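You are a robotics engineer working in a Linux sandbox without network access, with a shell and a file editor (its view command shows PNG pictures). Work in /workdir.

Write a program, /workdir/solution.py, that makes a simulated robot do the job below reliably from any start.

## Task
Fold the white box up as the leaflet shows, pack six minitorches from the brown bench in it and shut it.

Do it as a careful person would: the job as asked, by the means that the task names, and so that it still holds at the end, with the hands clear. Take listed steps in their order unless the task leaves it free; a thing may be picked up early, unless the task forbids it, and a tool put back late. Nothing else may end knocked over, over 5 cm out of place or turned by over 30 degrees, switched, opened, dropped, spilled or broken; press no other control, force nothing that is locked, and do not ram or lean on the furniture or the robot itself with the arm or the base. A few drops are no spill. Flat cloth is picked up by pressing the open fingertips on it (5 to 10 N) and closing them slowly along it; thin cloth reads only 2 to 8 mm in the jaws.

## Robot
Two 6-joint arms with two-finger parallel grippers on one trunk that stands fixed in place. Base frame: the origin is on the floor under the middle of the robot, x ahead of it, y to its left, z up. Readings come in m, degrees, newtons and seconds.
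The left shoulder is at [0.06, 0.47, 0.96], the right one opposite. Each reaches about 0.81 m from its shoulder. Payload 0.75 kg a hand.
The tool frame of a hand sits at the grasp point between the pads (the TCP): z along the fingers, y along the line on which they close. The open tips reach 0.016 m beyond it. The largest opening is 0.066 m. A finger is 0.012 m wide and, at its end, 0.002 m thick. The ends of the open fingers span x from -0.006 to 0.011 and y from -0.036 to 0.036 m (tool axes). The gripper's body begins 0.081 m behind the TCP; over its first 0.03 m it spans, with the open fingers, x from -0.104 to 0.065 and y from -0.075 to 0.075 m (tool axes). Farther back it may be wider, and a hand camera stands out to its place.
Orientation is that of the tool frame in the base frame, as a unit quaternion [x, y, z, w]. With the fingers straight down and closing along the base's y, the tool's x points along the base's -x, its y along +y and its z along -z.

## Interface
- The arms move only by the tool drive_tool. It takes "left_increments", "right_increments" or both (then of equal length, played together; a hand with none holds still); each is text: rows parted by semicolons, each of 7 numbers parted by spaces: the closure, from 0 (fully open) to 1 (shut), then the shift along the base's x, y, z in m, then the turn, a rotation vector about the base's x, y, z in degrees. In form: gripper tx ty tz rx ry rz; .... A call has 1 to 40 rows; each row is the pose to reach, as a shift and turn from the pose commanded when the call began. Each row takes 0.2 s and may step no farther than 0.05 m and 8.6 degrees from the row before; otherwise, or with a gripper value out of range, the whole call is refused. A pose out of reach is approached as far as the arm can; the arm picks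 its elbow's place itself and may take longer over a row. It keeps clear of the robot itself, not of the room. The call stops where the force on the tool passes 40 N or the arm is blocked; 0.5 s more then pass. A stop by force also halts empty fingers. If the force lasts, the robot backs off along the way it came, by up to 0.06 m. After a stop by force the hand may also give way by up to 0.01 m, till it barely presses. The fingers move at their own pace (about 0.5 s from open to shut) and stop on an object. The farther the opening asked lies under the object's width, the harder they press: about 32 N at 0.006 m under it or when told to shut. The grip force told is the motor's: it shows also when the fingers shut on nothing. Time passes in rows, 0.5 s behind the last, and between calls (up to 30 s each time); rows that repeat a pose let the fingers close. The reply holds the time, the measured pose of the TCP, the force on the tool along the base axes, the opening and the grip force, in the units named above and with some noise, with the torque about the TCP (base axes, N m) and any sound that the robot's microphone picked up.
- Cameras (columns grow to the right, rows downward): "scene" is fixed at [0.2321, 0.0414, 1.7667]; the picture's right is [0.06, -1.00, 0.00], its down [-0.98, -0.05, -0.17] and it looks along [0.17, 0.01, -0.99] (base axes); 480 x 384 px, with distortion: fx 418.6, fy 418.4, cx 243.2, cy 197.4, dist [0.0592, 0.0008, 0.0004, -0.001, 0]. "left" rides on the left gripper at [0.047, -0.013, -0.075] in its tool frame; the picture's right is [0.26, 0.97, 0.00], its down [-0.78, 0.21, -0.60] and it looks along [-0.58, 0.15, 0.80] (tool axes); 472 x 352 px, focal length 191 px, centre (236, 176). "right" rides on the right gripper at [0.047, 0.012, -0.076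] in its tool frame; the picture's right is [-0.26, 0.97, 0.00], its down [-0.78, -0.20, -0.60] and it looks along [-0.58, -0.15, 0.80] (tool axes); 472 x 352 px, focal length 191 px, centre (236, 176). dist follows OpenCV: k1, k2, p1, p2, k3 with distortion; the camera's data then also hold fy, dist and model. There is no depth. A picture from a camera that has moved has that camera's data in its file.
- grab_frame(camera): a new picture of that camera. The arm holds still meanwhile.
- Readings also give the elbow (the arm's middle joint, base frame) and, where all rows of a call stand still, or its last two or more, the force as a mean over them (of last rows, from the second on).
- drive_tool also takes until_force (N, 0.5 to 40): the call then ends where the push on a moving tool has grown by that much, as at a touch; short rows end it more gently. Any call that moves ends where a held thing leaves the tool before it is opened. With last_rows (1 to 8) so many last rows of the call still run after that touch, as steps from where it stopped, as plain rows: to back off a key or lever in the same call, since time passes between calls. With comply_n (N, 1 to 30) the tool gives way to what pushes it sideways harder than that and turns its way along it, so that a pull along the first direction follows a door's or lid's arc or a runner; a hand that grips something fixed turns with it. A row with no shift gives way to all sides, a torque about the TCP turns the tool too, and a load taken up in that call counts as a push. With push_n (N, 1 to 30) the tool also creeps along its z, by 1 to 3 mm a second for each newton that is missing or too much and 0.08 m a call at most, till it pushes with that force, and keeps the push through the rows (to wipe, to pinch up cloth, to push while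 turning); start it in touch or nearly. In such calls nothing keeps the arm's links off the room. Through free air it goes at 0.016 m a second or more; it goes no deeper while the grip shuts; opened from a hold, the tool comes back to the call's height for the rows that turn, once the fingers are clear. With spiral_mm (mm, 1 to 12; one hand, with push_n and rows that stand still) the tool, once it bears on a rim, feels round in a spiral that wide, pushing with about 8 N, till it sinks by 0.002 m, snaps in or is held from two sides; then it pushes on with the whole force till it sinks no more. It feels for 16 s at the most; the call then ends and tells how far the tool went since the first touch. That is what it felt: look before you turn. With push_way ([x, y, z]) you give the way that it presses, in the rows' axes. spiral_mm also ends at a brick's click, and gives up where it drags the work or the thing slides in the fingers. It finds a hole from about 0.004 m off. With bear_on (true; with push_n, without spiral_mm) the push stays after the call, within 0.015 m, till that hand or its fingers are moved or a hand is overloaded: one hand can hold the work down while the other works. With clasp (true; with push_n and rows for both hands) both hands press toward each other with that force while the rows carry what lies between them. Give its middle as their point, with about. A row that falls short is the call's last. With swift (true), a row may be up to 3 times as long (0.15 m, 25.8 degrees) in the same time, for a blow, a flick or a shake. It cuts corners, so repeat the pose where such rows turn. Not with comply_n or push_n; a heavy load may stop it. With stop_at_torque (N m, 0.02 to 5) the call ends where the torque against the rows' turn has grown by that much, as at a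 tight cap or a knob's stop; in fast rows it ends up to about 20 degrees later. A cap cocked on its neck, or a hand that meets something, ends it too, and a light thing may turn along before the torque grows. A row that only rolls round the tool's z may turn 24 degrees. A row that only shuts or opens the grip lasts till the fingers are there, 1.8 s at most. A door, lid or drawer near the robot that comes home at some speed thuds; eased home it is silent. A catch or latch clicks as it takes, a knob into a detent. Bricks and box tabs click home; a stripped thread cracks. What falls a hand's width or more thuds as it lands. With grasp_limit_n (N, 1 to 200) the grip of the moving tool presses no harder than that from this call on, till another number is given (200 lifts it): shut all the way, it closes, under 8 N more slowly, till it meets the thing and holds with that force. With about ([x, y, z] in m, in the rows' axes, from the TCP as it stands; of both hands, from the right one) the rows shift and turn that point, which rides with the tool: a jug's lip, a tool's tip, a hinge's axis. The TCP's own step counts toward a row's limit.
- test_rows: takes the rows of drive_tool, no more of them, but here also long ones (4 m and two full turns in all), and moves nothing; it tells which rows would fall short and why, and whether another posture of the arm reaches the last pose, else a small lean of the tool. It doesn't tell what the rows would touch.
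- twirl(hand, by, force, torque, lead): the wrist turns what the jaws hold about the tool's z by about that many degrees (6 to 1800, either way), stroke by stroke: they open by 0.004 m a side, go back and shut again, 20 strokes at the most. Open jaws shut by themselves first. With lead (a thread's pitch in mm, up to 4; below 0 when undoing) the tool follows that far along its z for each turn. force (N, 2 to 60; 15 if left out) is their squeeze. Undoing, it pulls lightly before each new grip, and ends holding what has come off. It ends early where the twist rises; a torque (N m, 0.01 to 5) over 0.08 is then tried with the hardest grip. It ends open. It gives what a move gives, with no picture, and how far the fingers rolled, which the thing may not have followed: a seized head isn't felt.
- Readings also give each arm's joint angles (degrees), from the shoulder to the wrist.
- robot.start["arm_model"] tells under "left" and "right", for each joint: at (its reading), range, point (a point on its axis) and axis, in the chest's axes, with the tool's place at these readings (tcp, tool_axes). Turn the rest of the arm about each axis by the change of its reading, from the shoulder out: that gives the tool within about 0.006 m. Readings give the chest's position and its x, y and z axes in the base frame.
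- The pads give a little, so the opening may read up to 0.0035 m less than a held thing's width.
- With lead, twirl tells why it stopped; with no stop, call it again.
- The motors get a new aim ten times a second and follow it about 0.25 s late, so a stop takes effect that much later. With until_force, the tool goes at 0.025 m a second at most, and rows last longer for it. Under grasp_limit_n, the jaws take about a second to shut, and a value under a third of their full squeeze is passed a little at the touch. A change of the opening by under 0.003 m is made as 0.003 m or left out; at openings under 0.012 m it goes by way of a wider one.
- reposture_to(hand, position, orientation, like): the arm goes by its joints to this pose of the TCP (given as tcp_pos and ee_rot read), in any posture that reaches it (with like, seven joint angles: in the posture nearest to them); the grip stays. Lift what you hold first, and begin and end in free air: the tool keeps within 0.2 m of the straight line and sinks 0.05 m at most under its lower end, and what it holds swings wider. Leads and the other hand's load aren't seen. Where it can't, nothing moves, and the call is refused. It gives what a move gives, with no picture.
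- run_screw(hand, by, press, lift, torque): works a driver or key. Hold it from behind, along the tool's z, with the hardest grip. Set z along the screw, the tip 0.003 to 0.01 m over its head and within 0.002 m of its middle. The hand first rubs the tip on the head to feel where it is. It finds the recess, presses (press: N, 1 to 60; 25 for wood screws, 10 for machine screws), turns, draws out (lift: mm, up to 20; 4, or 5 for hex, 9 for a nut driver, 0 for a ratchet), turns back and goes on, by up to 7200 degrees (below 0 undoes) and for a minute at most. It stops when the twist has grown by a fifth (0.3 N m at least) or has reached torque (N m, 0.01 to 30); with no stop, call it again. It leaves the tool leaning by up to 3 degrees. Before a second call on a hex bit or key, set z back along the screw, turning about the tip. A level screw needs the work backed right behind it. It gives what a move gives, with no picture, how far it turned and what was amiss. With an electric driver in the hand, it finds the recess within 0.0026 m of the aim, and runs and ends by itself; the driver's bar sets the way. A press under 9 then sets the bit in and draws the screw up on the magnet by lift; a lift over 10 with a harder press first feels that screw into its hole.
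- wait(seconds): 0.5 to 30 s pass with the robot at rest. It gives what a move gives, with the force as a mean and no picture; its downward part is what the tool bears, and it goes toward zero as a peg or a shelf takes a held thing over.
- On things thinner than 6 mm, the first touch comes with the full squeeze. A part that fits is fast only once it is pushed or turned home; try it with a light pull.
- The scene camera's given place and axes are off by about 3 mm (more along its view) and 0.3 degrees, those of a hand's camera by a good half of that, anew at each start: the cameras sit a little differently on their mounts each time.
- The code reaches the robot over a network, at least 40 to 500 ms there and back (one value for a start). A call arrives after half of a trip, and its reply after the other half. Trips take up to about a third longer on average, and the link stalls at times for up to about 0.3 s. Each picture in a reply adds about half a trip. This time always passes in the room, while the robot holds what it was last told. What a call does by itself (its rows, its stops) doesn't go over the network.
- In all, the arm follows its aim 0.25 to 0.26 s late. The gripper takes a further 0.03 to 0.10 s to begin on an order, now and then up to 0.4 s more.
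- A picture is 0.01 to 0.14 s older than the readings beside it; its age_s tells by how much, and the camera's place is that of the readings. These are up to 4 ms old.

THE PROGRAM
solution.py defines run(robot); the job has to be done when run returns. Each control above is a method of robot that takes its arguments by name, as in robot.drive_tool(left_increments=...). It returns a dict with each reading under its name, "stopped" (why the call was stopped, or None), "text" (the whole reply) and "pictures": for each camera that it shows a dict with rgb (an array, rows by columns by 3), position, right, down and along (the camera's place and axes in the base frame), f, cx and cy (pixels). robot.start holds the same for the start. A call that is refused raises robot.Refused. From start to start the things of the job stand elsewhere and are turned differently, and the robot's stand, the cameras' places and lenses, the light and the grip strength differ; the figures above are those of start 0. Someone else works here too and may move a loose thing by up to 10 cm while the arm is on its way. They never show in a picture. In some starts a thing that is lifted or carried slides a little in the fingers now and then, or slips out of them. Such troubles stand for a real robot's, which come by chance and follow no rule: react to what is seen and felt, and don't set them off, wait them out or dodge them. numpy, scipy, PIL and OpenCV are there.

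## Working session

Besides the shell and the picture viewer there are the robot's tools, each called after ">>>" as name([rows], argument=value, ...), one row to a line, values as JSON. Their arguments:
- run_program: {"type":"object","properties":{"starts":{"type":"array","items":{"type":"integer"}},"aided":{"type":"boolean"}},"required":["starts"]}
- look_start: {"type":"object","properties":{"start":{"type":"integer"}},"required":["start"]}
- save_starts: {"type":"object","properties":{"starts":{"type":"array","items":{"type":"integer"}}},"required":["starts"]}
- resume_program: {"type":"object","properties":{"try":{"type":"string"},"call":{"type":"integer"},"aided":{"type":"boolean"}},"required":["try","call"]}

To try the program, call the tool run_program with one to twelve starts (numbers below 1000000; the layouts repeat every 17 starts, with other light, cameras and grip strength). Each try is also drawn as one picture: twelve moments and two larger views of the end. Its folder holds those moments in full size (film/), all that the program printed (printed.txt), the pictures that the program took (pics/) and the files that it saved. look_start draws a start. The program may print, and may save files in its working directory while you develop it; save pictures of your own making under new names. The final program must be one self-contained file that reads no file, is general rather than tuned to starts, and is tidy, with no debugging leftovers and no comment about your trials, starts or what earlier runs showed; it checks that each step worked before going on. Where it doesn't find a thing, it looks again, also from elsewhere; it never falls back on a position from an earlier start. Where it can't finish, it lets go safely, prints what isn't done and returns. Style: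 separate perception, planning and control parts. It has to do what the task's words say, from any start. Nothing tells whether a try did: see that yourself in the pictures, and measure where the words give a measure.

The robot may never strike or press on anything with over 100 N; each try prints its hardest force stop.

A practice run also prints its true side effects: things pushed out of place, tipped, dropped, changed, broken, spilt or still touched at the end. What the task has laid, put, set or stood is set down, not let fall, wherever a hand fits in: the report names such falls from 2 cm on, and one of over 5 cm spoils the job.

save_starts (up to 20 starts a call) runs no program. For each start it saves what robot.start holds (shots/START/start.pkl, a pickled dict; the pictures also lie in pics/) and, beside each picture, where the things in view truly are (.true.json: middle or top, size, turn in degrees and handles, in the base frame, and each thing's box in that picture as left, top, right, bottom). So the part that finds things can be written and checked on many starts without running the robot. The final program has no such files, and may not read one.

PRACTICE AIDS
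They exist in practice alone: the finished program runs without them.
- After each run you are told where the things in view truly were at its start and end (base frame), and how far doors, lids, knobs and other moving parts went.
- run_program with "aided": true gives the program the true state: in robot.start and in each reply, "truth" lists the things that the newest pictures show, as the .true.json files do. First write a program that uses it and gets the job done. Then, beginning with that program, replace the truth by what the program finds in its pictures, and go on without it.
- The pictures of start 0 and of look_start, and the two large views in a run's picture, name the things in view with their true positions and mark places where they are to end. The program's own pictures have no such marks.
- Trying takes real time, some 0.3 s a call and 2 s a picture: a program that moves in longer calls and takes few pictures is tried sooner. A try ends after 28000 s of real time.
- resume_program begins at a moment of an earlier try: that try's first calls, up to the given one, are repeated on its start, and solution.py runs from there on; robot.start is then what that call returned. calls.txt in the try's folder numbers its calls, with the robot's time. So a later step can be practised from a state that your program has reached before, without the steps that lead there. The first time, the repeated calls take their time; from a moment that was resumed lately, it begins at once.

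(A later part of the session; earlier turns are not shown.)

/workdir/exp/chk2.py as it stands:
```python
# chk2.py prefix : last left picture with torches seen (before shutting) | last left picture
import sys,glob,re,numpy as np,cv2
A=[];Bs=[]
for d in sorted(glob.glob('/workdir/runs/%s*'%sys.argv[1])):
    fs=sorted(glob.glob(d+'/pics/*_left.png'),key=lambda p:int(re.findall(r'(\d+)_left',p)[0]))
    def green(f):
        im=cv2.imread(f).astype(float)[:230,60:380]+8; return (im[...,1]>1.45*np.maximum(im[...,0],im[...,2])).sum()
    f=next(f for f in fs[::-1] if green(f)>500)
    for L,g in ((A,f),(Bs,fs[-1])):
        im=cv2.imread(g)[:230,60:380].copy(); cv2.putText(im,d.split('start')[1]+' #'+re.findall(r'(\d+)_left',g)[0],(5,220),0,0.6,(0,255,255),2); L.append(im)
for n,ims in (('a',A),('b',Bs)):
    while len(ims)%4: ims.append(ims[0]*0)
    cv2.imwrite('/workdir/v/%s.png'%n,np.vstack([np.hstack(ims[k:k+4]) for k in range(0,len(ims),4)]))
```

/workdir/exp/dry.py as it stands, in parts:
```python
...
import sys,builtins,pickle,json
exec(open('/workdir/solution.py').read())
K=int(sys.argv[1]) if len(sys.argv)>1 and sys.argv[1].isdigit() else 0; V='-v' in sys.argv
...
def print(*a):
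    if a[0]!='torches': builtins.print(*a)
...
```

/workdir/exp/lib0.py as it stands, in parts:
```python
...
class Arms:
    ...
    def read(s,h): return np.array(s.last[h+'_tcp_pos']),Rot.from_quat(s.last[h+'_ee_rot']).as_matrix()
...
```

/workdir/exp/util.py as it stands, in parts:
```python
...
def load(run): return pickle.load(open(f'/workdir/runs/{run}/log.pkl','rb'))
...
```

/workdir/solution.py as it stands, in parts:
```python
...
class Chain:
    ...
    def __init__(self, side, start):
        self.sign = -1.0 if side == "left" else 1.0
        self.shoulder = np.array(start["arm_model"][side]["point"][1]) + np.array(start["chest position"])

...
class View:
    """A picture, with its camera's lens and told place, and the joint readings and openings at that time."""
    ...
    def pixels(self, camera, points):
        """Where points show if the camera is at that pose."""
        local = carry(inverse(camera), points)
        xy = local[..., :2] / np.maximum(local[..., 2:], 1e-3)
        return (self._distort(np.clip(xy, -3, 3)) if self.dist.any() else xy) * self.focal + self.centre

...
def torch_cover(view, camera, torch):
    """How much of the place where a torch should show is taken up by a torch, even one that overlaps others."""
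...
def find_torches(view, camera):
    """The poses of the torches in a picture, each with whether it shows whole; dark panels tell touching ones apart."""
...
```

View /workdir/v/a.png

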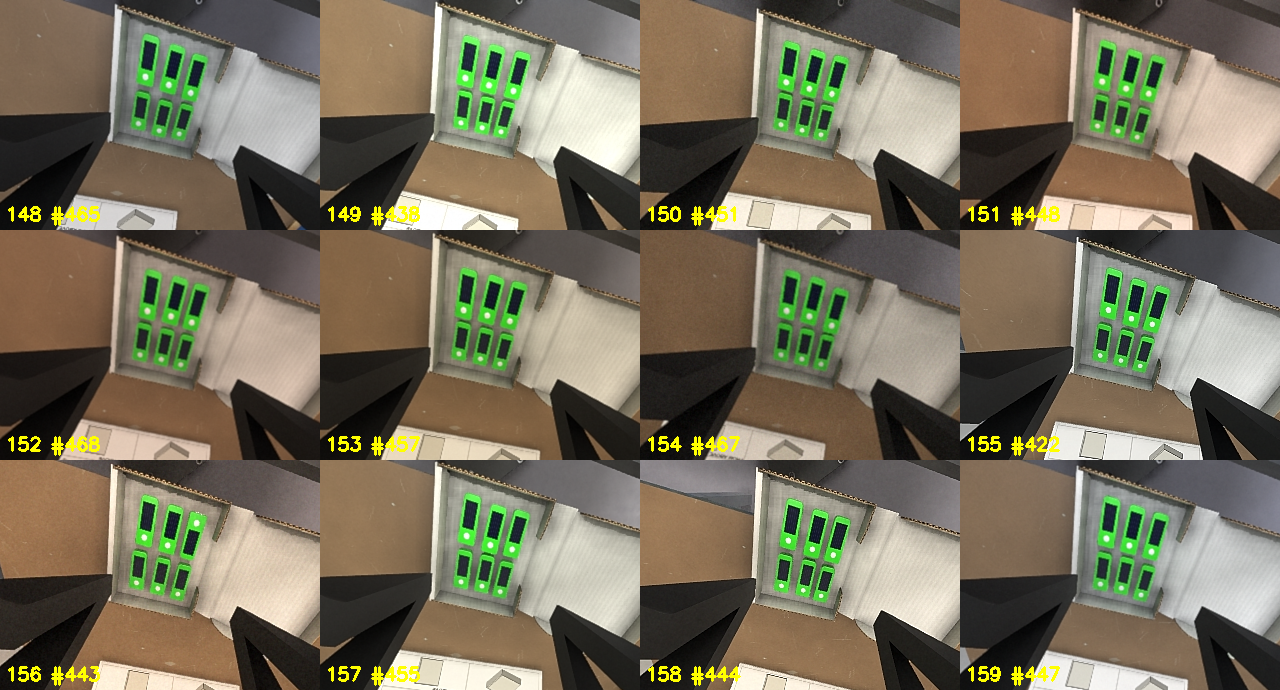

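View /workdir/v/b.png

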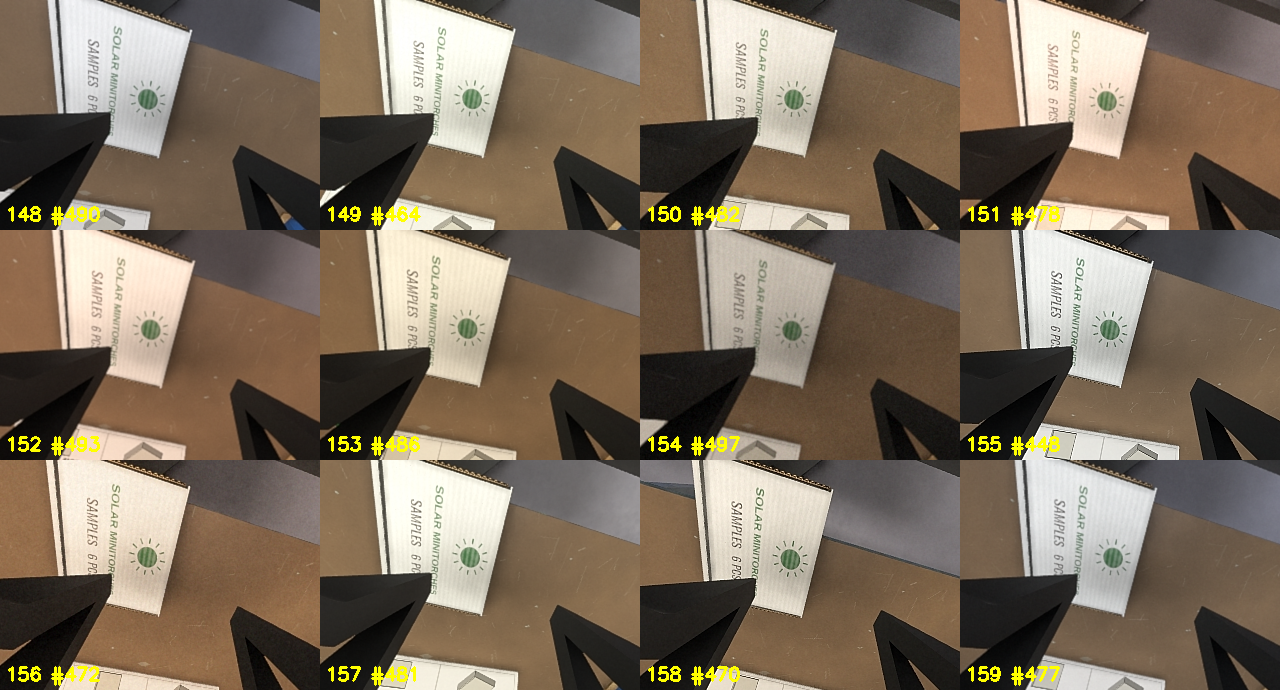

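>>> run_program(starts=[160,161,162,163,164,165,166,167,168,169,170,171])

```text
start 160: the program ran to its end; ended at 1130 s after 448 calls; force stops 0; side effects: none; picture: runs/088_start160/film.png
truly, at the start (base frame, m): white box middle [0.4, 0.202, 0.741], turned -13.0 degrees; minitorch middle [0.35, -0.117, 0.749], turned 9.0 degrees; white box inside top [0.4, 0.203, 0.743], turned -13.0 degrees; minitorch middle [0.563, -0.014, 0.749], turned 2.0 degrees; minitorch middle [0.567, -0.07, 0.749], turned 5.0 degrees; minitorch middle [0.319, -0.021, 0.749], turned 3.0 degrees; minitorch middle [0.436, -0.062, 0.749], turned 3.0 degrees; minitorch middle [0.468, -0.15, 0.749], turned 1.0 degrees; white box left side middle [0.277, 0.23, 0.741], turned to 0.0 degrees (shut 90.0, open 0.0); white box front wall middle [0.375, 0.094, 0.741], turned to -0.0 degrees (shut 90.0, open 0.0); white box back wall middle [0.425, 0.31, 0.741], turned to -0.0 degrees (shut 90.0, open 0.0); white box wall top middle [0.369, 0.067, 0.741], turned to -0.0 degrees (shut 90.0, open 0.0); white box left front ear middle [0.253, 0.12, 0.741], turned to -0.0 degrees (shut 90.0, open 0.0); white box left back ear middle [0.302, 0.337, 0.741], turned to 0.0 degrees (shut 90.0, open 0.0); white box right side middle [0.523, 0.174, 0.741], turned to 0.0 degrees (shut 90.0, open 0.0); white box inner wall middle [0.363, 0.041, 0.741], turned to -0.0 degrees (shut 90.0, open 0.0)
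truly, at the end (base frame, m): white box inside top [0.335, 0.126, 0.743], turned 0.0 degrees; white box back wall middle [0.335, 0.21, 0.766], turned to 90.6 degrees (shut 90.0, open 0.0)
truly, parts that move: white box left side turns from 90 (shut) to 0 (open) degrees: 0 at the start, 0 to 116.7 on the way, 89.5 at the end; white box front wall turns from 90 (shut) to 0 (open) degrees: -0 at the start, -0.7 to 91.7 on the way, 89.4 at the end; white box back wall turns from 90 (shut) to 0 (open) degrees: -0 at the start, -0.3 to 90.6 on the way, 90.6 at the end; white box wall top turns from 90 (shut) to 0 (open) degrees: -0 at the start, -0.2 to 97.3 on the way, 86.3 at the end; white box left front ear turns from 90 (shut) to 0 (open) degrees: -0 at the start, -0.2 to 139.7 on the way, 89.6 at the end; white box left back ear turns from 90 (shut) to 0 (open) degrees: 0 at the start, 0 to 159.8 on the way, 93 at the end; white box right side turns from 90 (shut) to 0 (open) degrees: 0 at the start, 0 to 123.5 on the way, 89.5 at the end; white box inner wall turns from 90 (shut) to 0 (open) degrees: -0 at the start, -0 to 109.3 on the way, 92.9 at the end
A torch is no longer seen under the left hand.
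A torch has slipped out of the right hand.
The box is folded, packed and shut.

start 161: the program ran to its end; ended at 1203 s after 439 calls; force stops 0; side effects: none; picture: runs/088_start161/film.png
truly, at the start (base frame, m): white box middle [0.447, 0.112, 0.741], turned 9.0 degrees; minitorch middle [0.315, -0.227, 0.749], turned -3.0 degrees; white box inside top [0.447, 0.113, 0.743], turned 9.0 degrees; minitorch middle [0.605, -0.206, 0.749], turned -24.0 degrees; minitorch middle [0.589, -0.129, 0.749], turned -2.0 degrees; minitorch middle [0.439, -0.246, 0.749], turned 16.0 degrees; minitorch middle [0.467, -0.144, 0.749], turned -22.0 degrees; minitorch middle [0.323, -0.162, 0.749], turned 8.0 degrees; white box left front ear middle [0.342, -0.02, 0.741], turned to -0.0 degrees (shut 90.0, open 0.0); white box left side middle [0.323, 0.091, 0.741], turned to 0.0 degrees (shut 90.0, open 0.0); white box front wall middle [0.465, 0.002, 0.741], turned to -0.0 degrees (shut 90.0, open 0.0); white box wall top middle [0.47, -0.025, 0.741], turned to -0.0 degrees (shut 90.0, open 0.0); white box inner wall middle [0.474, -0.051, 0.741], turned to -0.0 degrees (shut 90.0, open 0.0); white box left back ear middle [0.305, 0.2, 0.741], turned to 0.0 degrees (shut 90.0, open 0.0); white box back wall middle [0.429, 0.221, 0.741], turned to -0.0 degrees (shut 90.0, open 0.0); white box right front ear middle [0.589, 0.021, 0.741], turned to -0.0 degrees (shut 90.0, open 0.0)
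truly, at the end (base frame, m): white box middle [0.338, 0.116, 0.741], turned 0.0 degrees; white box inside top [0.338, 0.118, 0.743], turned 0.0 degrees; black plug middle [0.492, 0.68, 0.746], turned -90.0 degrees; white box back wall middle [0.338, 0.203, 0.766], turned to 87.6 degrees (shut 90.0, open 0.0)
truly, parts that move: white box left front ear turns from 90 (shut) to 0 (open) degrees: -0 at the start, -0.2 to 139.7 on the way, 89.6 at the end; white box left side turns from 90 (shut) to 0 (open) degrees: 0 at the start, 0 to 115.9 on the way, 89.5 at the end; white box front wall turns from 90 (shut) to 0 (open) degrees: -0 at the start, -1.4 to 91.6 on the way, 89.4 at the end; white box wall top turns from 90 (shut) to 0 (open) degrees: -0 at the start, -0.2 to 97.6 on the way, 86.5 at the end; white box inner wall turns from 90 (shut) to 0 (open) degrees: -0 at the start, -0 to 109.1 on the way, 92.6 at the end; white box left back ear turns from 90 (shut) to 0 (open) degrees: 0 at the start, -0.1 to 160.2 on the way, 91.4 at the end; white box back wall turns from 90 (shut) to 0 (open) degrees: -0 at the start, -0.4 to 90.6 on the way, 87.6 at the end; white box right front ear turns from 90 (shut) to 0 (open) degrees: -0 at the start, -0.3 to 139.7 on the way, 89.6 at the end
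The box is folded, packed and shut.

start 162: the program ran to its end; ended at 1088 s after 428 calls; force stops 0; side effects: none; picture: runs/088_start162/film.png
truly, at the start (base frame, m): white box middle [0.363, 0.215, 0.741], turned 1.0 degrees; minitorch middle [0.407, -0.172, 0.749], turned 22.0 degrees; white box inside top [0.363, 0.217, 0.743], turned 1.0 degrees; minitorch middle [0.414, -0.083, 0.749], turned 14.0 degrees; minitorch middle [0.29, -0.018, 0.749], turned 13.0 degrees; minitorch middle [0.515, -0.169, 0.749], turned 2.0 degrees; minitorch middle [0.303, -0.121, 0.749], turned -11.0 degrees; minitorch middle [0.53, -0.027, 0.749], turned 30.0 degrees; white box front wall middle [0.365, 0.104, 0.741], turned to -0.0 degrees (shut 90.0, open 0.0); white box inner wall middle [0.365, 0.05, 0.741], turned to -0.0 degrees (shut 90.0, open 0.0); white box left side middle [0.237, 0.213, 0.741], turned to 0.0 degrees (shut 90.0, open 0.0); white box left front ear middle [0.239, 0.101, 0.741], turned to -0.0 degrees (shut 90.0, open 0.0); white box wall top middle [0.365, 0.077, 0.741], turned to -0.0 degrees (shut 90.0, open 0.0); white box back wall middle [0.361, 0.326, 0.741], turned to -0.0 degrees (shut 90.0, open 0.0); white box left back ear middle [0.236, 0.323, 0.741], turned to 0.0 degrees (shut 90.0, open 0.0); white box right side middle [0.489, 0.217, 0.741], turned to 0.0 degrees (shut 90.0, open 0.0)
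truly, at the end (base frame, m): white box middle [0.339, 0.121, 0.741], turned -1.0 degrees; white box inside top [0.339, 0.122, 0.743], turned -1.0 degrees; black plug middle [0.442, 0.73, 0.746], turned -90.0 degrees; white box back wall middle [0.34, 0.208, 0.766], turned to 87.5 degrees (shut 90.0, open 0.0)
truly, parts that move: white box front wall turns from 90 (shut) to 0 (open) degrees: -0 at the start, -1.1 to 91.6 on the way, 89.4 at the end; white box inner wall turns from 90 (shut) to 0 (open) degrees: -0 at the start, -0 to 107.5 on the way, 93 at the end; white box left side turns from 90 (shut) to 0 (open) degrees: 0 at the start, 0 to 117 on the way, 89.6 at the end; white box left front ear turns from 90 (shut) to 0 (open) degrees: -0 at the start, -0.2 to 139.6 on the way, 89.6 at the end; white box wall top turns from 90 (shut) to 0 (open) degrees: -0 at the start, -0.2 to 96.3 on the way, 86.1 at the end; white box back wall turns from 90 (shut) to 0 (open) degrees: -0 at the start, -0.3 to 90.5 on the way, 87.5 at the end; white box left back ear turns from 90 (shut) to 0 (open) degrees: 0 at the start, 0 to 159.9 on the way, 90.4 at the end; white box right side turns from 90 (shut) to 0 (open) degrees: 0 at the start, 0 to 118.1 on the way, 89.6 at the end
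The box is folded, packed and shut.

start 163: the program ran to its end; ended at 1080 s after 405 calls; force stops 0; side effects: none; picture: runs/088_start163/film.png
truly, at the start (base frame, m): white box middle [0.441, 0.169, 0.741], turned -2.0 degrees; minitorch middle [0.594, -0.131, 0.749], turned -19.0 degrees; white box inside top [0.441, 0.17, 0.743], turned -2.0 degrees; minitorch middle [0.325, -0.145, 0.749], turned 14.0 degrees; minitorch middle [0.563, -0.066, 0.749], turned -7.0 degrees; minitorch middle [0.319, -0.052, 0.749], turned 4.0 degrees; minitorch middle [0.415, -0.06, 0.749], turned -1.0 degrees; minitorch middle [0.456, -0.12, 0.749], turned 10.0 degrees; white box left side middle [0.316, 0.174, 0.741], turned to 0.0 degrees (shut 90.0, open 0.0); white box left front ear middle [0.311, 0.061, 0.741], turned to -0.0 degrees (shut 90.0, open 0.0); white box inner wall middle [0.435, 0.004, 0.741], turned to -0.0 degrees (shut 90.0, open 0.0); white box front wall middle [0.437, 0.058, 0.741], turned to -0.0 degrees (shut 90.0, open 0.0); white box left back ear middle [0.32, 0.284, 0.741], turned to 0.0 degrees (shut 90.0, open 0.0); white box wall top middle [0.436, 0.031, 0.741], turned to -0.0 degrees (shut 90.0, open 0.0); white box back wall middle [0.446, 0.279, 0.741], turned to -0.0 degrees (shut 90.0, open 0.0); white box right side middle [0.567, 0.164, 0.741], turned to 0.0 degrees (shut 90.0, open 0.0)
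truly, at the end (base frame, m): white box middle [0.344, 0.122, 0.741], turned 0.0 degrees; white box inside top [0.344, 0.123, 0.743], turned 0.0 degrees; white box back wall middle [0.344, 0.209, 0.766], turned to 87.4 degrees (shut 90.0, open 0.0)
truly, parts that move: white box left side turns from 90 (shut) to 0 (open) degrees: 0 at the start, 0 to 115.9 on the way, 89.5 at the end; white box left front ear turns from 90 (shut) to 0 (open) degrees: -0 at the start, -0.2 to 140 on the way, 89.6 at the end; white box inner wall turns from 90 (shut) to 0 (open) degrees: -0 at the start, -0 to 109 on the way, 91.7 at the end; white box front wall turns from 90 (shut) to 0 (open) degrees: -0 at the start, -1.2 to 91.6 on the way, 89.4 at the end; white box left back ear turns from 90 (shut) to 0 (open) degrees: 0 at the start, 0 to 160.2 on the way, 89.5 at the end; white box wall top turns from 90 (shut) to 0 (open) degrees: -0 at the start, -0.2 to 97.2 on the way, 87.5 at the end; white box back wall turns from 90 (shut) to 0 (open) degrees: -0 at the start, -0.2 to 90.6 on the way, 87.4 at the end; white box right side turns from 90 (shut) to 0 (open) degrees: 0 at the start, 0 to 129.1 on the way, 89.4 at the end
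The box is folded, packed and shut.

start 164: the program ran to its end; ended at 1189 s after 453 calls; force stops 0; side effects: none; picture: runs/088_start164/film.png
truly, at the start (base frame, m): white box middle [0.45, 0.154, 0.741], turned 29.0 degrees; minitorch middle [0.326, -0.193, 0.749], turned 17.0 degrees; white box inside top [0.449, 0.156, 0.743], turned 29.0 degrees; minitorch middle [0.612, -0.125, 0.749], turned 14.0 degrees; minitorch middle [0.458, -0.098, 0.749], turned -7.0 degrees; minitorch middle [0.347, -0.08, 0.749], turned -14.0 degrees; minitorch middle [0.539, -0.238, 0.749], turned 18.0 degrees; minitorch middle [0.42, -0.189, 0.749], turned -1.0 degrees; white box left side middle [0.339, 0.094, 0.741], turned to 0.0 degrees (shut 90.0, open 0.0); white box left front ear middle [0.393, -0.005, 0.742], turned to -0.0 degrees (shut 90.0, open 0.0); white box front wall middle [0.503, 0.057, 0.742], turned to -0.0 degrees (shut 90.0, open 0.0); white box left back ear middle [0.287, 0.191, 0.742], turned to 0.0 degrees (shut 90.0, open 0.0); white box wall top middle [0.516, 0.033, 0.742], turned to -0.0 degrees (shut 90.0, open 0.0); white box inner wall middle [0.529, 0.009, 0.742], turned to -0.0 degrees (shut 90.0, open 0.0); white box back wall middle [0.397, 0.251, 0.741], turned to 0.0 degrees (shut 90.0, open 0.0); white box right side middle [0.56, 0.214, 0.742], turned to 0.0 degrees (shut 90.0, open 0.0)
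truly, at the end (base frame, m): white box middle [0.338, 0.117, 0.741], turned 0.0 degrees; white box inside top [0.338, 0.119, 0.743], turned 0.0 degrees; white box back wall middle [0.338, 0.205, 0.766], turned to 87.5 degrees (shut 90.0, open 0.0)
truly, parts that move: white box left side turns from 90 (shut) to 0 (open) degrees: 0 at the start, 0 to 115 on the way, 89.5 at the end; white box left front ear turns from 90 (shut) to 0 (open) degrees: -0 at the start, -0.1 to 139.7 on the way, 89.6 at the end; white box front wall turns from 90 (shut) to 0 (open) degrees: -0 at the start, -0.7 to 91.7 on the way, 89.4 at the end; white box left back ear turns from 90 (shut) to 0 (open) degrees: 0 at the start, -0.1 to 159.5 on the way, 90.5 at the end; white box wall top turns from 90 (shut) to 0 (open) degrees: -0 at the start, -0.2 to 96.6 on the way, 86 at the end; white box inner wall turns from 90 (shut) to 0 (open) degrees: -0 at the start, -0 to 107.3 on the way, 93.1 at the end; white box back wall turns from 90 (shut) to 0 (open) degrees: 0 at the start, -0.5 to 90.6 on the way, 87.5 at the end; white box right side turns from 90 (shut) to 0 (open) degrees: 0 at the start, 0 to 122.7 on the way, 89.5 at the end
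A torch has slipped out of the right hand.
The box is folded, packed and shut.

start 165: the program ran to its end; ended at 1193 s after 449 calls; force stops 0; side effects: none; picture: runs/088_start165/film.png
truly, at the start (base frame, m): white box middle [0.415, 0.083, 0.741], turned -16.0 degrees; minitorch middle [0.431, -0.276, 0.749], turned -9.0 degrees; white box inside top [0.415, 0.084, 0.743], turned -16.0 degrees; minitorch middle [0.624, -0.267, 0.749], turned -19.0 degrees; minitorch middle [0.582, -0.098, 0.749], turned -10.0 degrees; minitorch middle [0.359, -0.198, 0.749], turned 4.0 degrees; minitorch middle [0.334, -0.263, 0.749], turned -19.0 degrees; minitorch middle [0.461, -0.193, 0.749], turned 4.0 degrees; white box front wall middle [0.384, -0.024, 0.741], turned to -0.0 degrees (shut 90.0, open 0.0); white box wall top middle [0.376, -0.05, 0.741], turned to -0.0 degrees (shut 90.0, open 0.0); white box left front ear middle [0.263, 0.01, 0.741], turned to -0.0 degrees (shut 90.0, open 0.0); white box left side middle [0.294, 0.118, 0.741], turned to 0.0 degrees (shut 90.0, open 0.0); white box inner wall middle [0.368, -0.076, 0.741], turned to -0.0 degrees (shut 90.0, open 0.0); white box back wall middle [0.446, 0.189, 0.741], turned to -0.0 degrees (shut 90.0, open 0.0); white box right front ear middle [0.504, -0.061, 0.741], turned to -0.0 degrees (shut 90.0, open 0.0); white box right side middle [0.536, 0.047, 0.741], turned to 0.0 degrees (shut 90.0, open 0.0)
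truly, at the end (base frame, m): white box middle [0.338, 0.124, 0.741], turned -1.0 degrees; white box inside top [0.338, 0.126, 0.743], turned -1.0 degrees; white box back wall middle [0.339, 0.212, 0.766], turned to 87.4 degrees (shut 90.0, open 0.0)
truly, parts that move: white box front wall turns from 90 (shut) to 0 (open) degrees: -0 at the start, -0.9 to 91.6 on the way, 89.4 at the end; white box wall top turns from 90 (shut) to 0 (open) degrees: -0 at the start, -0.2 to 96.7 on the way, 86.6 at the end; white box left front ear turns from 90 (shut) to 0 (open) degrees: -0 at the start, -0.3 to 139.4 on the way, 89.6 at the end; white box left side turns from 90 (shut) to 0 (open) degrees: 0 at the start, 0 to 117 on the way, 89.5 at the end; white box inner wall turns from 90 (shut) to 0 (open) degrees: -0 at the start, -0 to 109 on the way, 92.5 at the end; white box back wall turns from 90 (shut) to 0 (open) degrees: -0 at the start, -0.5 to 90.6 on the way, 87.4 at the end; white box right front ear turns from 90 (shut) to 0 (open) degrees: -0 at the start, -0.5 to 140.2 on the way, 89.6 at the end; white box right side turns from 90 (shut) to 0 (open) degrees: 0 at the start, 0 to 122.1 on the way, 89.5 at the end
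The box is folded, packed and shut.

start 166: the program ran to its end; ended at 1091 s after 421 calls; force stops 0; side effects: none; picture: runs/088_start166/film.png
truly, at the start (base frame, m): white box middle [0.459, 0.209, 0.741], turned -22.0 degrees; minitorch middle [0.317, -0.107, 0.749], turned -26.0 degrees; white box inside top [0.46, 0.21, 0.743], turned -22.0 degrees; minitorch middle [0.354, -0.184, 0.749], turned 15.0 degrees; minitorch middle [0.544, -0.228, 0.749], turned -25.0 degrees; minitorch middle [0.448, -0.166, 0.749], turned 18.0 degrees; minitorch middle [0.49, -0.068, 0.749], turned -1.0 degrees; minitorch middle [0.545, -0.153, 0.749], turned 12.0 degrees; white box left front ear middle [0.301, 0.152, 0.741], turned to -0.0 degrees (shut 90.0, open 0.0); white box wall top middle [0.407, 0.081, 0.741], turned to -0.0 degrees (shut 90.0, open 0.0); white box inner wall middle [0.397, 0.056, 0.741], turned to -0.0 degrees (shut 90.0, open 0.0); white box front wall middle [0.417, 0.106, 0.741], turned to -0.0 degrees (shut 90.0, open 0.0); white box left side middle [0.343, 0.256, 0.741], turned to 0.0 degrees (shut 90.0, open 0.0); white box right front ear middle [0.533, 0.057, 0.741], turned to -0.0 degrees (shut 90.0, open 0.0); white box right side middle [0.576, 0.161, 0.741], turned to 0.0 degrees (shut 90.0, open 0.0); white box left back ear middle [0.385, 0.358, 0.741], turned to 0.0 degrees (shut 90.0, open 0.0)
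truly, at the end (base frame, m): white box middle [0.335, 0.124, 0.741], turned 0.0 degrees; white box inside top [0.335, 0.126, 0.743], turned 0.0 degrees; black plug middle [0.492, 0.68, 0.746], turned -90.0 degrees; white box back wall middle [0.336, 0.212, 0.766], turned to 87.5 degrees (shut 90.0, open 0.0)
truly, parts that move: white box left front ear turns from 90 (shut) to 0 (open) degrees: -0 at the start, -0.2 to 140.1 on the way, 89.6 at the end; white box wall top turns from 90 (shut) to 0 (open) degrees: -0 at the start, -0.2 to 96.7 on the way, 86.7 at the end; white box inner wall turns from 90 (shut) to 0 (open) degrees: -0 at the start, -0 to 108.3 on the way, 92.5 at the end; white box front wall turns from 90 (shut) to 0 (open) degrees: -0 at the start, -1 to 91.7 on the way, 89.4 at the end; white box left side turns from 90 (shut) to 0 (open) degrees: 0 at the start, 0 to 115.8 on the way, 89.5 at the end; white box right front ear turns from 90 (shut) to 0 (open) degrees: -0 at the start, -0.1 to 140.5 on the way, 89.6 at the end; white box right side turns from 90 (shut) to 0 (open) degrees: 0 at the start, 0 to 127.3 on the way, 89.5 at the end; white box left back ear turns from 90 (shut) to 0 (open) degrees: 0 at the start, 0 to 160.7 on the way, 90.3 at the end
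The box is folded, packed and shut.

start 167: the program ran to its end; ended at 1210 s after 429 calls; force stops 0; side effects: none; picture: runs/088_start167/film.png
truly, at the start (base frame, m): white box middle [0.419, 0.134, 0.741], turned 13.0 degrees; minitorch middle [0.423, -0.244, 0.749], turned 14.0 degrees; white box inside top [0.418, 0.135, 0.743], turned 13.0 degrees; minitorch middle [0.454, -0.142, 0.749], turned 21.0 degrees; minitorch middle [0.312, -0.119, 0.749], turned -27.0 degrees; minitorch middle [0.597, -0.17, 0.749], turned 2.0 degrees; minitorch middle [0.571, -0.248, 0.749], turned 7.0 degrees; minitorch middle [0.318, -0.213, 0.749], turned -2.0 degrees; white box left front ear middle [0.323, -0.005, 0.741], turned to -0.0 degrees (shut 90.0, open 0.0); white box left side middle [0.296, 0.105, 0.741], turned to 0.0 degrees (shut 90.0, open 0.0); white box front wall middle [0.444, 0.026, 0.741], turned to -0.0 degrees (shut 90.0, open 0.0); white box wall top middle [0.451, -0.001, 0.741], turned to -0.0 degrees (shut 90.0, open 0.0); white box inner wall middle [0.457, -0.027, 0.741], turned to -0.0 degrees (shut 90.0, open 0.0); white box left back ear middle [0.271, 0.212, 0.741], turned to 0.0 degrees (shut 90.0, open 0.0); white box back wall middle [0.393, 0.242, 0.741], turned to -0.0 degrees (shut 90.0, open 0.0); white box right front ear middle [0.567, 0.053, 0.741], turned to -0.0 degrees (shut 90.0, open 0.0)
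truly, at the end (base frame, m): white box middle [0.333, 0.126, 0.741], turned 0.0 degrees; white box inside top [0.333, 0.127, 0.743], turned 0.0 degrees; black plug middle [0.491, 0.68, 0.746], turned -90.0 degrees; white box back wall middle [0.333, 0.213, 0.766], turned to 87.5 degrees (shut 90.0, open 0.0)
truly, parts that move: white box left front ear turns from 90 (shut) to 0 (open) degrees: -0 at the start, -0.1 to 140.2 on the way, 89.6 at the end; white box left side turns from 90 (shut) to 0 (open) degrees: 0 at the start, 0 to 118.9 on the way, 89.5 at the end; white box front wall turns from 90 (shut) to 0 (open) degrees: -0 at the start, -1 to 91.5 on the way, 89.4 at the end; white box wall top turns from 90 (shut) to 0 (open) degrees: -0 at the start, -0.2 to 97.4 on the way, 87.2 at the end; white box inner wall turns from 90 (shut) to 0 (open) degrees: -0 at the start, -0 to 108.2 on the way, 92 at the end; white box left back ear turns from 90 (shut) to 0 (open) degrees: 0 at the start, 0 to 159.8 on the way, 90.5 at the end; white box back wall turns from 90 (shut) to 0 (open) degrees: -0 at the start, -0.2 to 90.6 on the way, 87.5 at the end; white box right front ear turns from 90 (shut) to 0 (open) degrees: -0 at the start, -0.4 to 140.2 on the way, 89.6 at the end
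The box is folded, packed and shut.

start 168: the program ran to its end; ended at 1160 s after 451 calls; force stops 0; side effects: none; picture: runs/088_start168/film.png
truly, at the start (base frame, m): white box middle [0.456, 0.08, 0.741], turned 13.0 degrees; minitorch middle [0.449, -0.163, 0.749], turned 0.0 degrees; white box inside top [0.456, 0.082, 0.743], turned 13.0 degrees; minitorch middle [0.599, -0.152, 0.749], turned 18.0 degrees; minitorch middle [0.454, -0.239, 0.749], turned 19.0 degrees; minitorch middle [0.318, -0.129, 0.749], turned -11.0 degrees; minitorch middle [0.348, -0.237, 0.749], turned 20.0 degrees; minitorch middle [0.593, -0.246, 0.749], turned -14.0 degrees; white box left front ear middle [0.358, -0.057, 0.741], turned to -0.0 degrees (shut 90.0, open 0.0); white box inner wall middle [0.492, -0.081, 0.741], turned to -0.0 degrees (shut 90.0, open 0.0); white box left side middle [0.333, 0.053, 0.741], turned to 0.0 degrees (shut 90.0, open 0.0); white box wall top middle [0.486, -0.054, 0.741], turned to -0.0 degrees (shut 90.0, open 0.0); white box left back ear middle [0.309, 0.16, 0.741], turned to 0.0 degrees (shut 90.0, open 0.0); white box front wall middle [0.48, -0.028, 0.741], turned to -0.0 degrees (shut 90.0, open 0.0); white box back wall middle [0.432, 0.188, 0.741], turned to -0.0 degrees (shut 90.0, open 0.0); white box left lid wing middle [0.295, 0.269, 0.741], turned to 0.0 degrees (shut 90.0, open 0.0)
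truly, at the end (base frame, m): white box middle [0.336, 0.118, 0.741], turned -1.0 degrees; white box inside top [0.336, 0.12, 0.743], turned -1.0 degrees; black plug middle [0.491, 0.68, 0.746], turned -90.0 degrees; white box back wall middle [0.337, 0.206, 0.766], turned to 87.4 degrees (shut 90.0, open 0.0)
truly, parts that move: white box left front ear turns from 90 (shut) to 0 (open) degrees: -0 at the start, -0.4 to 138.8 on the way, 89.6 at the end; white box inner wall turns from 90 (shut) to 0 (open) degrees: -0 at the start, -0 to 109.7 on the way, 94.2 at the end; white box left side turns from 90 (shut) to 0 (open) degrees: 0 at the start, 0 to 115.8 on the way, 89.5 at the end; white box wall top turns from 90 (shut) to 0 (open) degrees: -0 at the start, -0.2 to 96.4 on the way, 84.9 at the end; white box left back ear turns from 90 (shut) to 0 (open) degrees: 0 at the start, 0 to 159.4 on the way, 89.9 at the end; white box front wall turns from 90 (shut) to 0 (open) degrees: -0 at the start, -0.5 to 91.6 on the way, 89.4 at the end; white box back wall turns from 90 (shut) to 0 (open) degrees: -0 at the start, -0.2 to 90.6 on the way, 87.4 at the end; white box left lid wing turns from 90 (shut) to 0 (open) degrees: 0 at the start, 0 to 154.6 on the way, 88.7 at the end
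A torch has slipped out of the right hand.
The box is folded, packed and shut.

start 169: the program ran to its end; ended at 1136 s after 444 calls; force stops 0; side effects: none; picture: runs/088_start169/film.png
truly, at the start (base frame, m): white box middle [0.416, 0.111, 0.741], turned 17.0 degrees; minitorch middle [0.628, -0.207, 0.749], turned 0.0 degrees; white box inside top [0.415, 0.112, 0.743], turned 17.0 degrees; minitorch middle [0.319, -0.118, 0.749], turned 9.0 degrees; minitorch middle [0.555, -0.135, 0.749], turned 0.0 degrees; minitorch middle [0.324, -0.195, 0.749], turned 7.0 degrees; minitorch middle [0.45, -0.134, 0.749], turned -11.0 degrees; minitorch middle [0.469, -0.214, 0.749], turned -2.0 degrees; white box left side middle [0.296, 0.074, 0.741], turned to 0.0 degrees (shut 90.0, open 0.0); white box left front ear middle [0.329, -0.033, 0.741], turned to -0.0 degrees (shut 90.0, open 0.0); white box front wall middle [0.448, 0.005, 0.741], turned to -0.0 degrees (shut 90.0, open 0.0); white box wall top middle [0.456, -0.021, 0.741], turned to -0.0 degrees (shut 90.0, open 0.0); white box inner wall middle [0.464, -0.047, 0.741], turned to -0.0 degrees (shut 90.0, open 0.0); white box left back ear middle [0.263, 0.179, 0.741], turned to 0.0 degrees (shut 90.0, open 0.0); white box back wall middle [0.383, 0.217, 0.741], turned to -0.0 degrees (shut 90.0, open 0.0); white box right side middle [0.536, 0.148, 0.741], turned to 0.0 degrees (shut 90.0, open 0.0)
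truly, at the end (base frame, m): white box middle [0.335, 0.122, 0.741], turned -1.0 degrees; white box inside top [0.335, 0.123, 0.743], turned -1.0 degrees; black plug middle [0.492, 0.68, 0.746], turned -90.0 degrees; white box back wall middle [0.336, 0.209, 0.766], turned to 87.6 degrees (shut 90.0, open 0.0)
truly, parts that move: white box left side turns from 90 (shut) to 0 (open) degrees: 0 at the start, 0 to 123.5 on the way, 89.5 at the end; white box left front ear turns from 90 (shut) to 0 (open) degrees: -0 at the start, -0.2 to 139.9 on the way, 89.6 at the end; white box front wall turns from 90 (shut) to 0 (open) degrees: -0 at the start, -0.7 to 91.5 on the way, 89.4 at the end; white box wall top turns from 90 (shut) to 0 (open) degrees: -0 at the start, -0.2 to 97.3 on the way, 86 at the end; white box inner wall turns from 90 (shut) to 0 (open) degrees: -0 at the start, -0 to 108.9 on the way, 93.2 at the end; white box left back ear turns from 90 (shut) to 0 (open) degrees: 0 at the start, 0 to 159.3 on the way, 90.6 at the end; white box back wall turns from 90 (shut) to 0 (open) degrees: -0 at the start, -0.7 to 90.5 on the way, 87.6 at the end; white box right side turns from 90 (shut) to 0 (open) degrees: 0 at the start, 0 to 117.9 on the way, 89.5 at the end
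A torch is no longer seen under the left hand.
The box is folded, packed and shut.

start 170: the program ran to its end; ended at 1174 s after 454 calls; force stops 0; side effects: none; picture: runs/088_start170/film.png
truly, at the start (base frame, m): white box middle [0.453, 0.084, 0.741], turned 4.0 degrees; minitorch middle [0.413, -0.22, 0.749], turned 10.0 degrees; white box inside top [0.453, 0.086, 0.743], turned 4.0 degrees; minitorch middle [0.619, -0.194, 0.749], turned 16.0 degrees; minitorch middle [0.356, -0.164, 0.749], turned -7.0 degrees; minitorch middle [0.314, -0.24, 0.749], turned 4.0 degrees; minitorch middle [0.605, -0.136, 0.749], turned -3.0 degrees; minitorch middle [0.457, -0.165, 0.749], turned -4.0 degrees; white box left side middle [0.328, 0.075, 0.741], turned to 0.0 degrees (shut 90.0, open 0.0); white box left front ear middle [0.336, -0.038, 0.741], turned to -0.0 degrees (shut 90.0, open 0.0); white box front wall middle [0.462, -0.026, 0.741], turned to -0.0 degrees (shut 90.0, open 0.0); white box wall top middle [0.464, -0.054, 0.741], turned to -0.0 degrees (shut 90.0, open 0.0); white box left back ear middle [0.32, 0.184, 0.741], turned to 0.0 degrees (shut 90.0, open 0.0); white box inner wall middle [0.466, -0.081, 0.741], turned to -0.0 degrees (shut 90.0, open 0.0); white box back wall middle [0.445, 0.194, 0.741], turned to -0.0 degrees (shut 90.0, open 0.0); white box right side middle [0.579, 0.094, 0.741], turned to 0.0 degrees (shut 90.0, open 0.0)
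truly, at the end (base frame, m): white box inside top [0.334, 0.122, 0.743], turned 0.0 degrees; black plug middle [0.492, 0.68, 0.746], turned -90.0 degrees; white box back wall middle [0.335, 0.208, 0.766], turned to 87.6 degrees (shut 90.0, open 0.0)
truly, parts that move: white box left side turns from 90 (shut) to 0 (open) degrees: 0 at the start, 0 to 117 on the way, 89.5 at the end; white box left front ear turns from 90 (shut) to 0 (open) degrees: -0 at the start, -0 to 139.6 on the way, 89.6 at the end; white box front wall turns from 90 (shut) to 0 (open) degrees: -0 at the start, -0.9 to 91.6 on the way, 89.4 at the end; white box wall top turns from 90 (shut) to 0 (open) degrees: -0 at the start, -0.2 to 97.2 on the way, 86.5 at the end; white box left back ear turns from 90 (shut) to 0 (open) degrees: 0 at the start, 0 to 160.6 on the way, 91.1 at the end; white box inner wall turns from 90 (shut) to 0 (open) degrees: -0 at the start, -0 to 109 on the way, 92.7 at the end; white box back wall turns from 90 (shut) to 0 (open) degrees: -0 at the start, -0.2 to 90.6 on the way, 87.6 at the end; white box right side turns from 90 (shut) to 0 (open) degrees: 0 at the start, 0 to 123.4 on the way, 89.5 at the end
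The box is folded, packed and shut.

start 171: the program ran to its end; ended at 1243 s after 462 calls; force stops 0; side effects: none; picture: runs/088_start171/film.png
truly, at the start (base frame, m): white box middle [0.425, 0.078, 0.741], turned -12.0 degrees; minitorch middle [0.328, -0.228, 0.749], turned 5.0 degrees; white box inside top [0.426, 0.08, 0.743], turned -12.0 degrees; minitorch middle [0.326, -0.166, 0.749], turned 0.0 degrees; minitorch middle [0.461, -0.165, 0.749], turned -4.0 degrees; minitorch middle [0.57, -0.226, 0.749], turned 2.0 degrees; minitorch middle [0.555, -0.138, 0.749], turned 1.0 degrees; minitorch middle [0.464, -0.224, 0.749], turned 1.0 degrees; white box front wall middle [0.402, -0.03, 0.741], turned to -0.0 degrees (shut 90.0, open 0.0); white box left front ear middle [0.279, -0.005, 0.741], turned to -0.0 degrees (shut 90.0, open 0.0); white box left side middle [0.303, 0.105, 0.741], turned to 0.0 degrees (shut 90.0, open 0.0); white box wall top middle [0.396, -0.057, 0.741], turned to -0.0 degrees (shut 90.0, open 0.0); white box inner wall middle [0.39, -0.083, 0.741], turned to -0.0 degrees (shut 90.0, open 0.0); white box back wall middle [0.449, 0.186, 0.741], turned to -0.0 degrees (shut 90.0, open 0.0); white box left back ear middle [0.326, 0.213, 0.741], turned to 0.0 degrees (shut 90.0, open 0.0); white box right front ear middle [0.524, -0.059, 0.741], turned to -0.0 degrees (shut 90.0, open 0.0)
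truly, at the end (base frame, m): white box middle [0.338, 0.12, 0.741], turned 0.0 degrees; white box inside top [0.338, 0.122, 0.743], turned 0.0 degrees; white box back wall middle [0.338, 0.208, 0.766], turned to 87.5 degrees (shut 90.0, open 0.0)
truly, parts that move: white box front wall turns from 90 (shut) to 0 (open) degrees: -0 at the start, -0.4 to 91.7 on the way, 89.4 at the end; white box left front ear turns from 90 (shut) to 0 (open) degrees: -0 at the start, -0.4 to 139.6 on the way, 89.6 at the end; white box left side turns from 90 (shut) to 0 (open) degrees: 0 at the start, 0 to 116 on the way, 89.5 at the end; white box wall top turns from 90 (shut) to 0 (open) degrees: -0 at the start, -0.2 to 98.1 on the way, 86.1 at the end; white box inner wall turns from 90 (shut) to 0 (open) degrees: -0 at the start, -0 to 108.7 on the way, 93 at the end; white box back wall turns from 90 (shut) to 0 (open) degrees: -0 at the start, -0.7 to 90.5 on the way, 87.5 at the end; white box left back ear turns from 90 (shut) to 0 (open) degrees: 0 at the start, 0 to 159.1 on the way, 90.7 at the end; white box right front ear turns from 90 (shut) to 0 (open) degrees: -0 at the start, -0.1 to 140.4 on the way, 89.6 at the end
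A torch is no longer seen under the right hand.
The box is folded, packed and shut.
```

```bash
cd /workdir && cp solution.py tested_solution.py && cmp solution.py runs/088_start160/solution.py && cmp solution.py runs/087_start148/solution.py && echo same && python3 exp/chk2.py 088_ && python3 - <<'E'
import cv2,numpy as np
d='runs/087_start152/pics/'
ims=[]
for n in ['040_left','054_left','057_left','070_left','072_scene','075_right']:
    im=cv2.resize(cv2.imread(d+n+'.png'),(480,384)); cv2.putText(im,n,(5,20),0,0.7,(0,255,255),2); ims.append(im)
cv2.imwrite('v/c.png',np.vstack([np.hstack(ims[k:k+3]) for k in range(0,6,3)]))
E
```

```text
same
```

View /workdir/v/a.png

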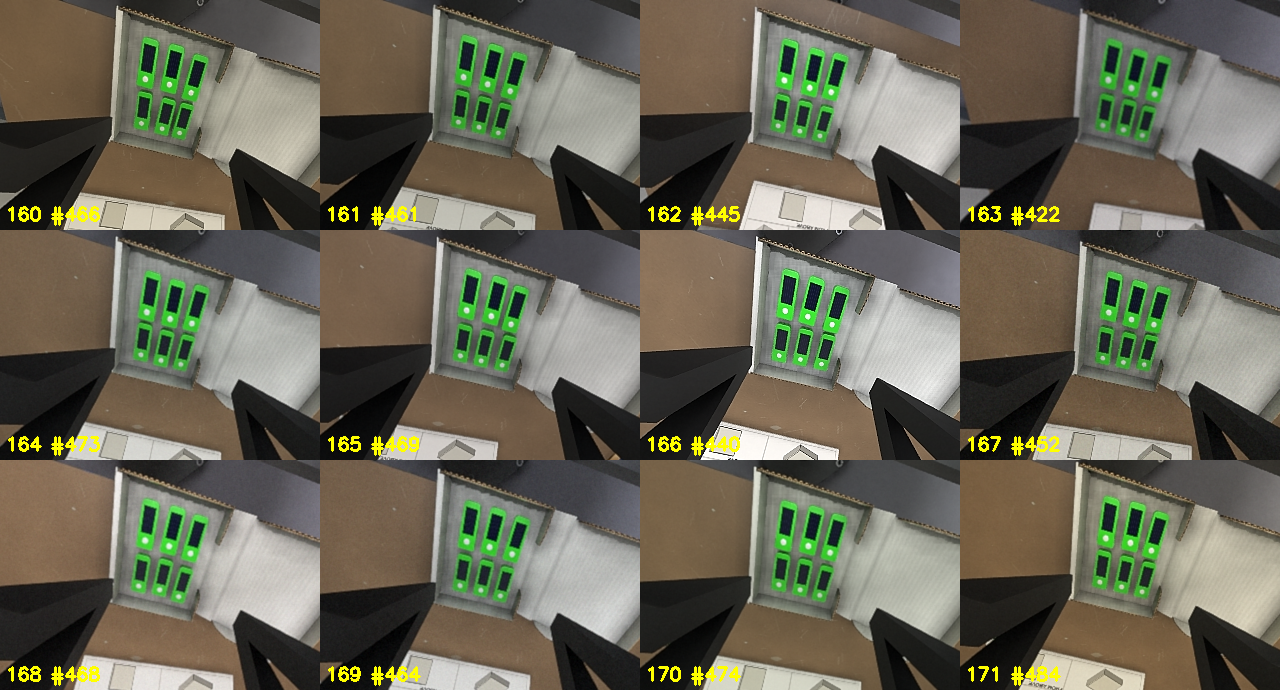

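View /workdir/v/b.png

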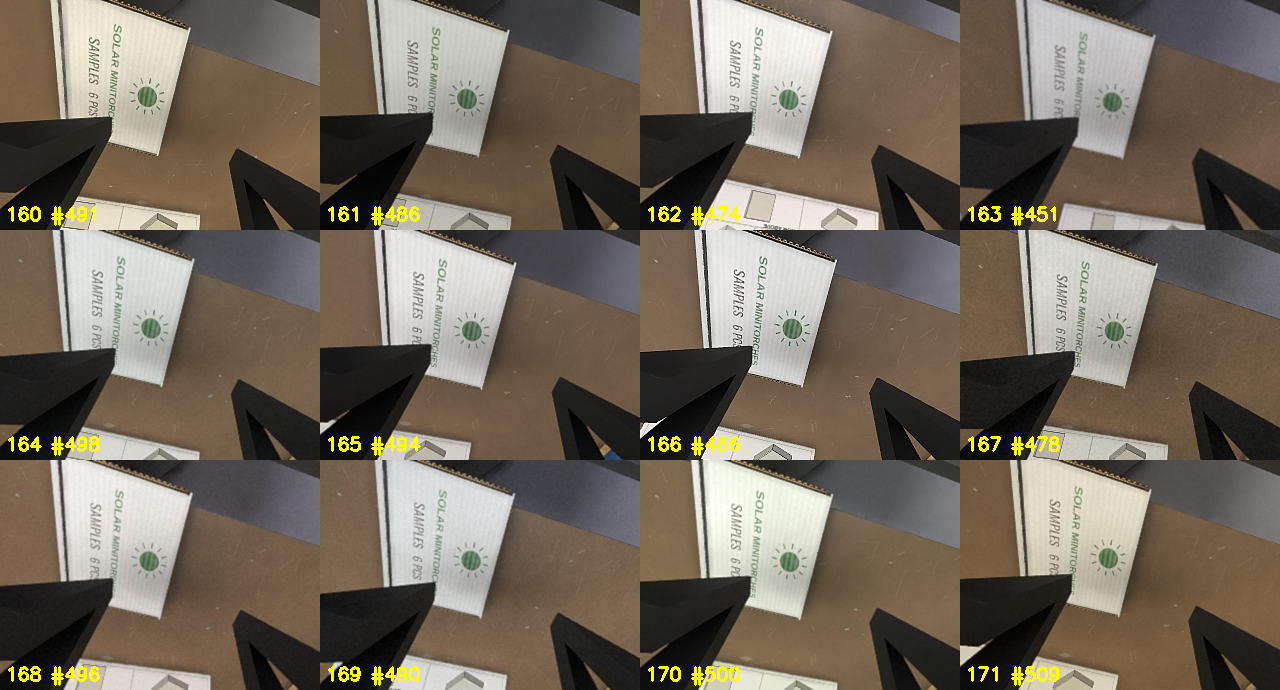

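View /workdir/v/c.png

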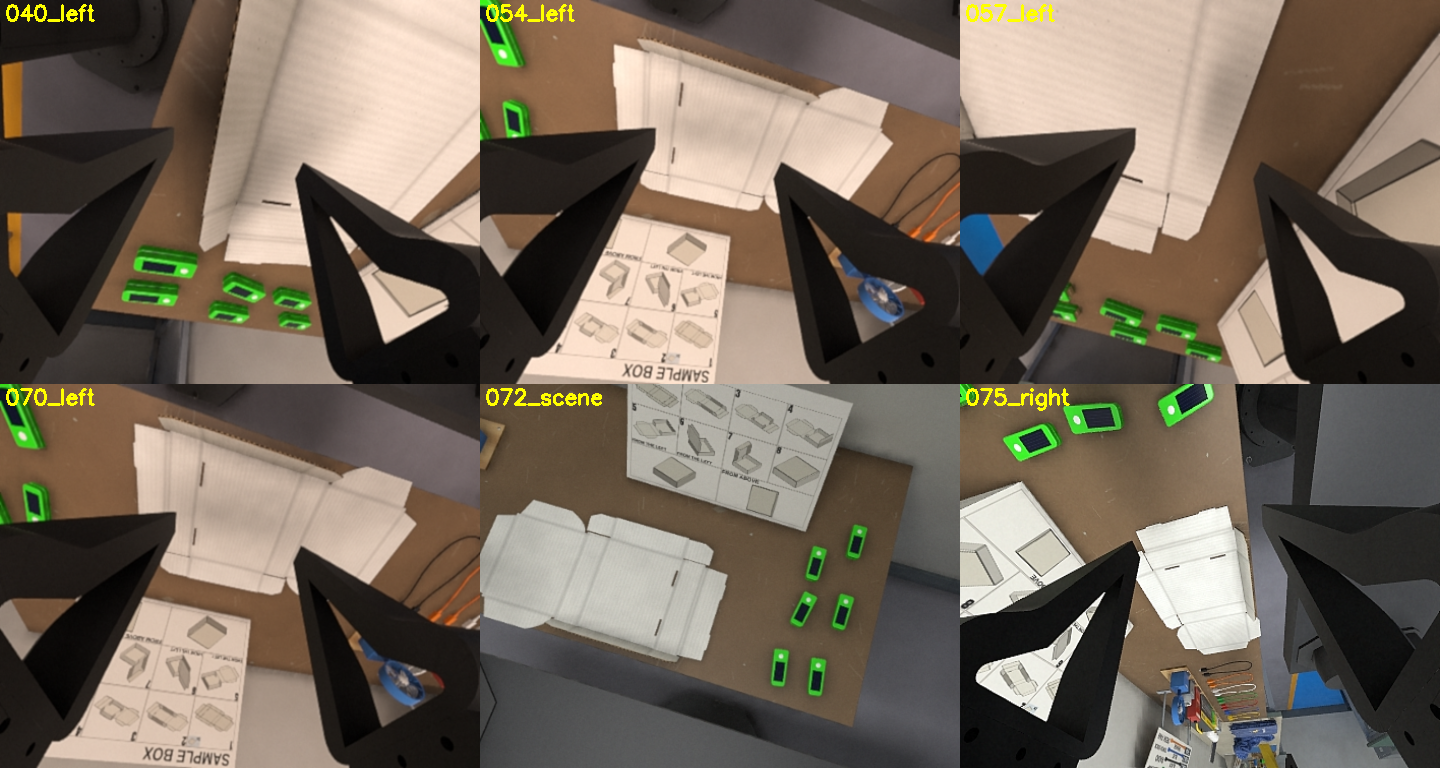

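```bash
cd /workdir && python3 - <<'E'
import glob,json,re,numpy as np,cv2
exec(open('/workdir/solution.py').read())
def V(p):
    j=json.load(open(p[:-4]+'.json')); j['rgb']=cv2.imread(p)[...,::-1]; return View('h',j)
ims=[];n=0
for d in sorted(glob.glob('runs/087_*')+glob.glob('runs/088_*')):
    fs=sorted(glob.glob(d+'/pics/*.png'))
    for a,b in zip(fs,fs[1:]):
        if a.split('_')[-1]!=b.split('_')[-1] or 'scene' in a: continue
        pa,pb=(np.array(json.load(open(p[:-4]+'.json'))['position']) for p in (a,b))
        if not(0.02<pa[2]-pb[2]<0.042 and np.linalg.norm((pa-pb)[:2])<0.015 and pb[2]<0.92): continue
        va,vb=V(a),V(b); f=find_torches(va,va.told)
        if not f: continue
        T=min((T for T,w in f),key=lambda T:np.linalg.norm(va.pixels(va.told,T[:3,3]+[0,0,0.01])-[236,100]))
        c=torch_cover(vb,vb.told,T); n+=1
        if c<0.9:
            print(d[-3:],b[-14:],round(c,2))
            pair=[cv2.imread(p)[:280,60:420].copy() for p in (a,b)]
            cv2.putText(pair[0],d[-3:],(5,270),0,0.8,(0,255,255),2); ims.append(np.vstack(pair))
print(n,'pairs'); cv2.imwrite('v/a.png',np.hstack(ims))
E
cmp solution.py runs/088_start160/solution.py && echo "solution.py is the tested build"; grep -n -i "#dev\|trial\|start [0-9]\|pickle\|open(" solution.py
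```

```text
151 /371_right.png 0.0
158 s/320_left.png 0.33
160 s/319_left.png 0.0
169 s/340_left.png 0.0
171 /457_right.png 0.11
224 pairs
solution.py is the tested build
859:            trial = copy.deepcopy(self)
860:            trial.expect(state, 10)
861:            return sum(map(trial.observe, views))
```

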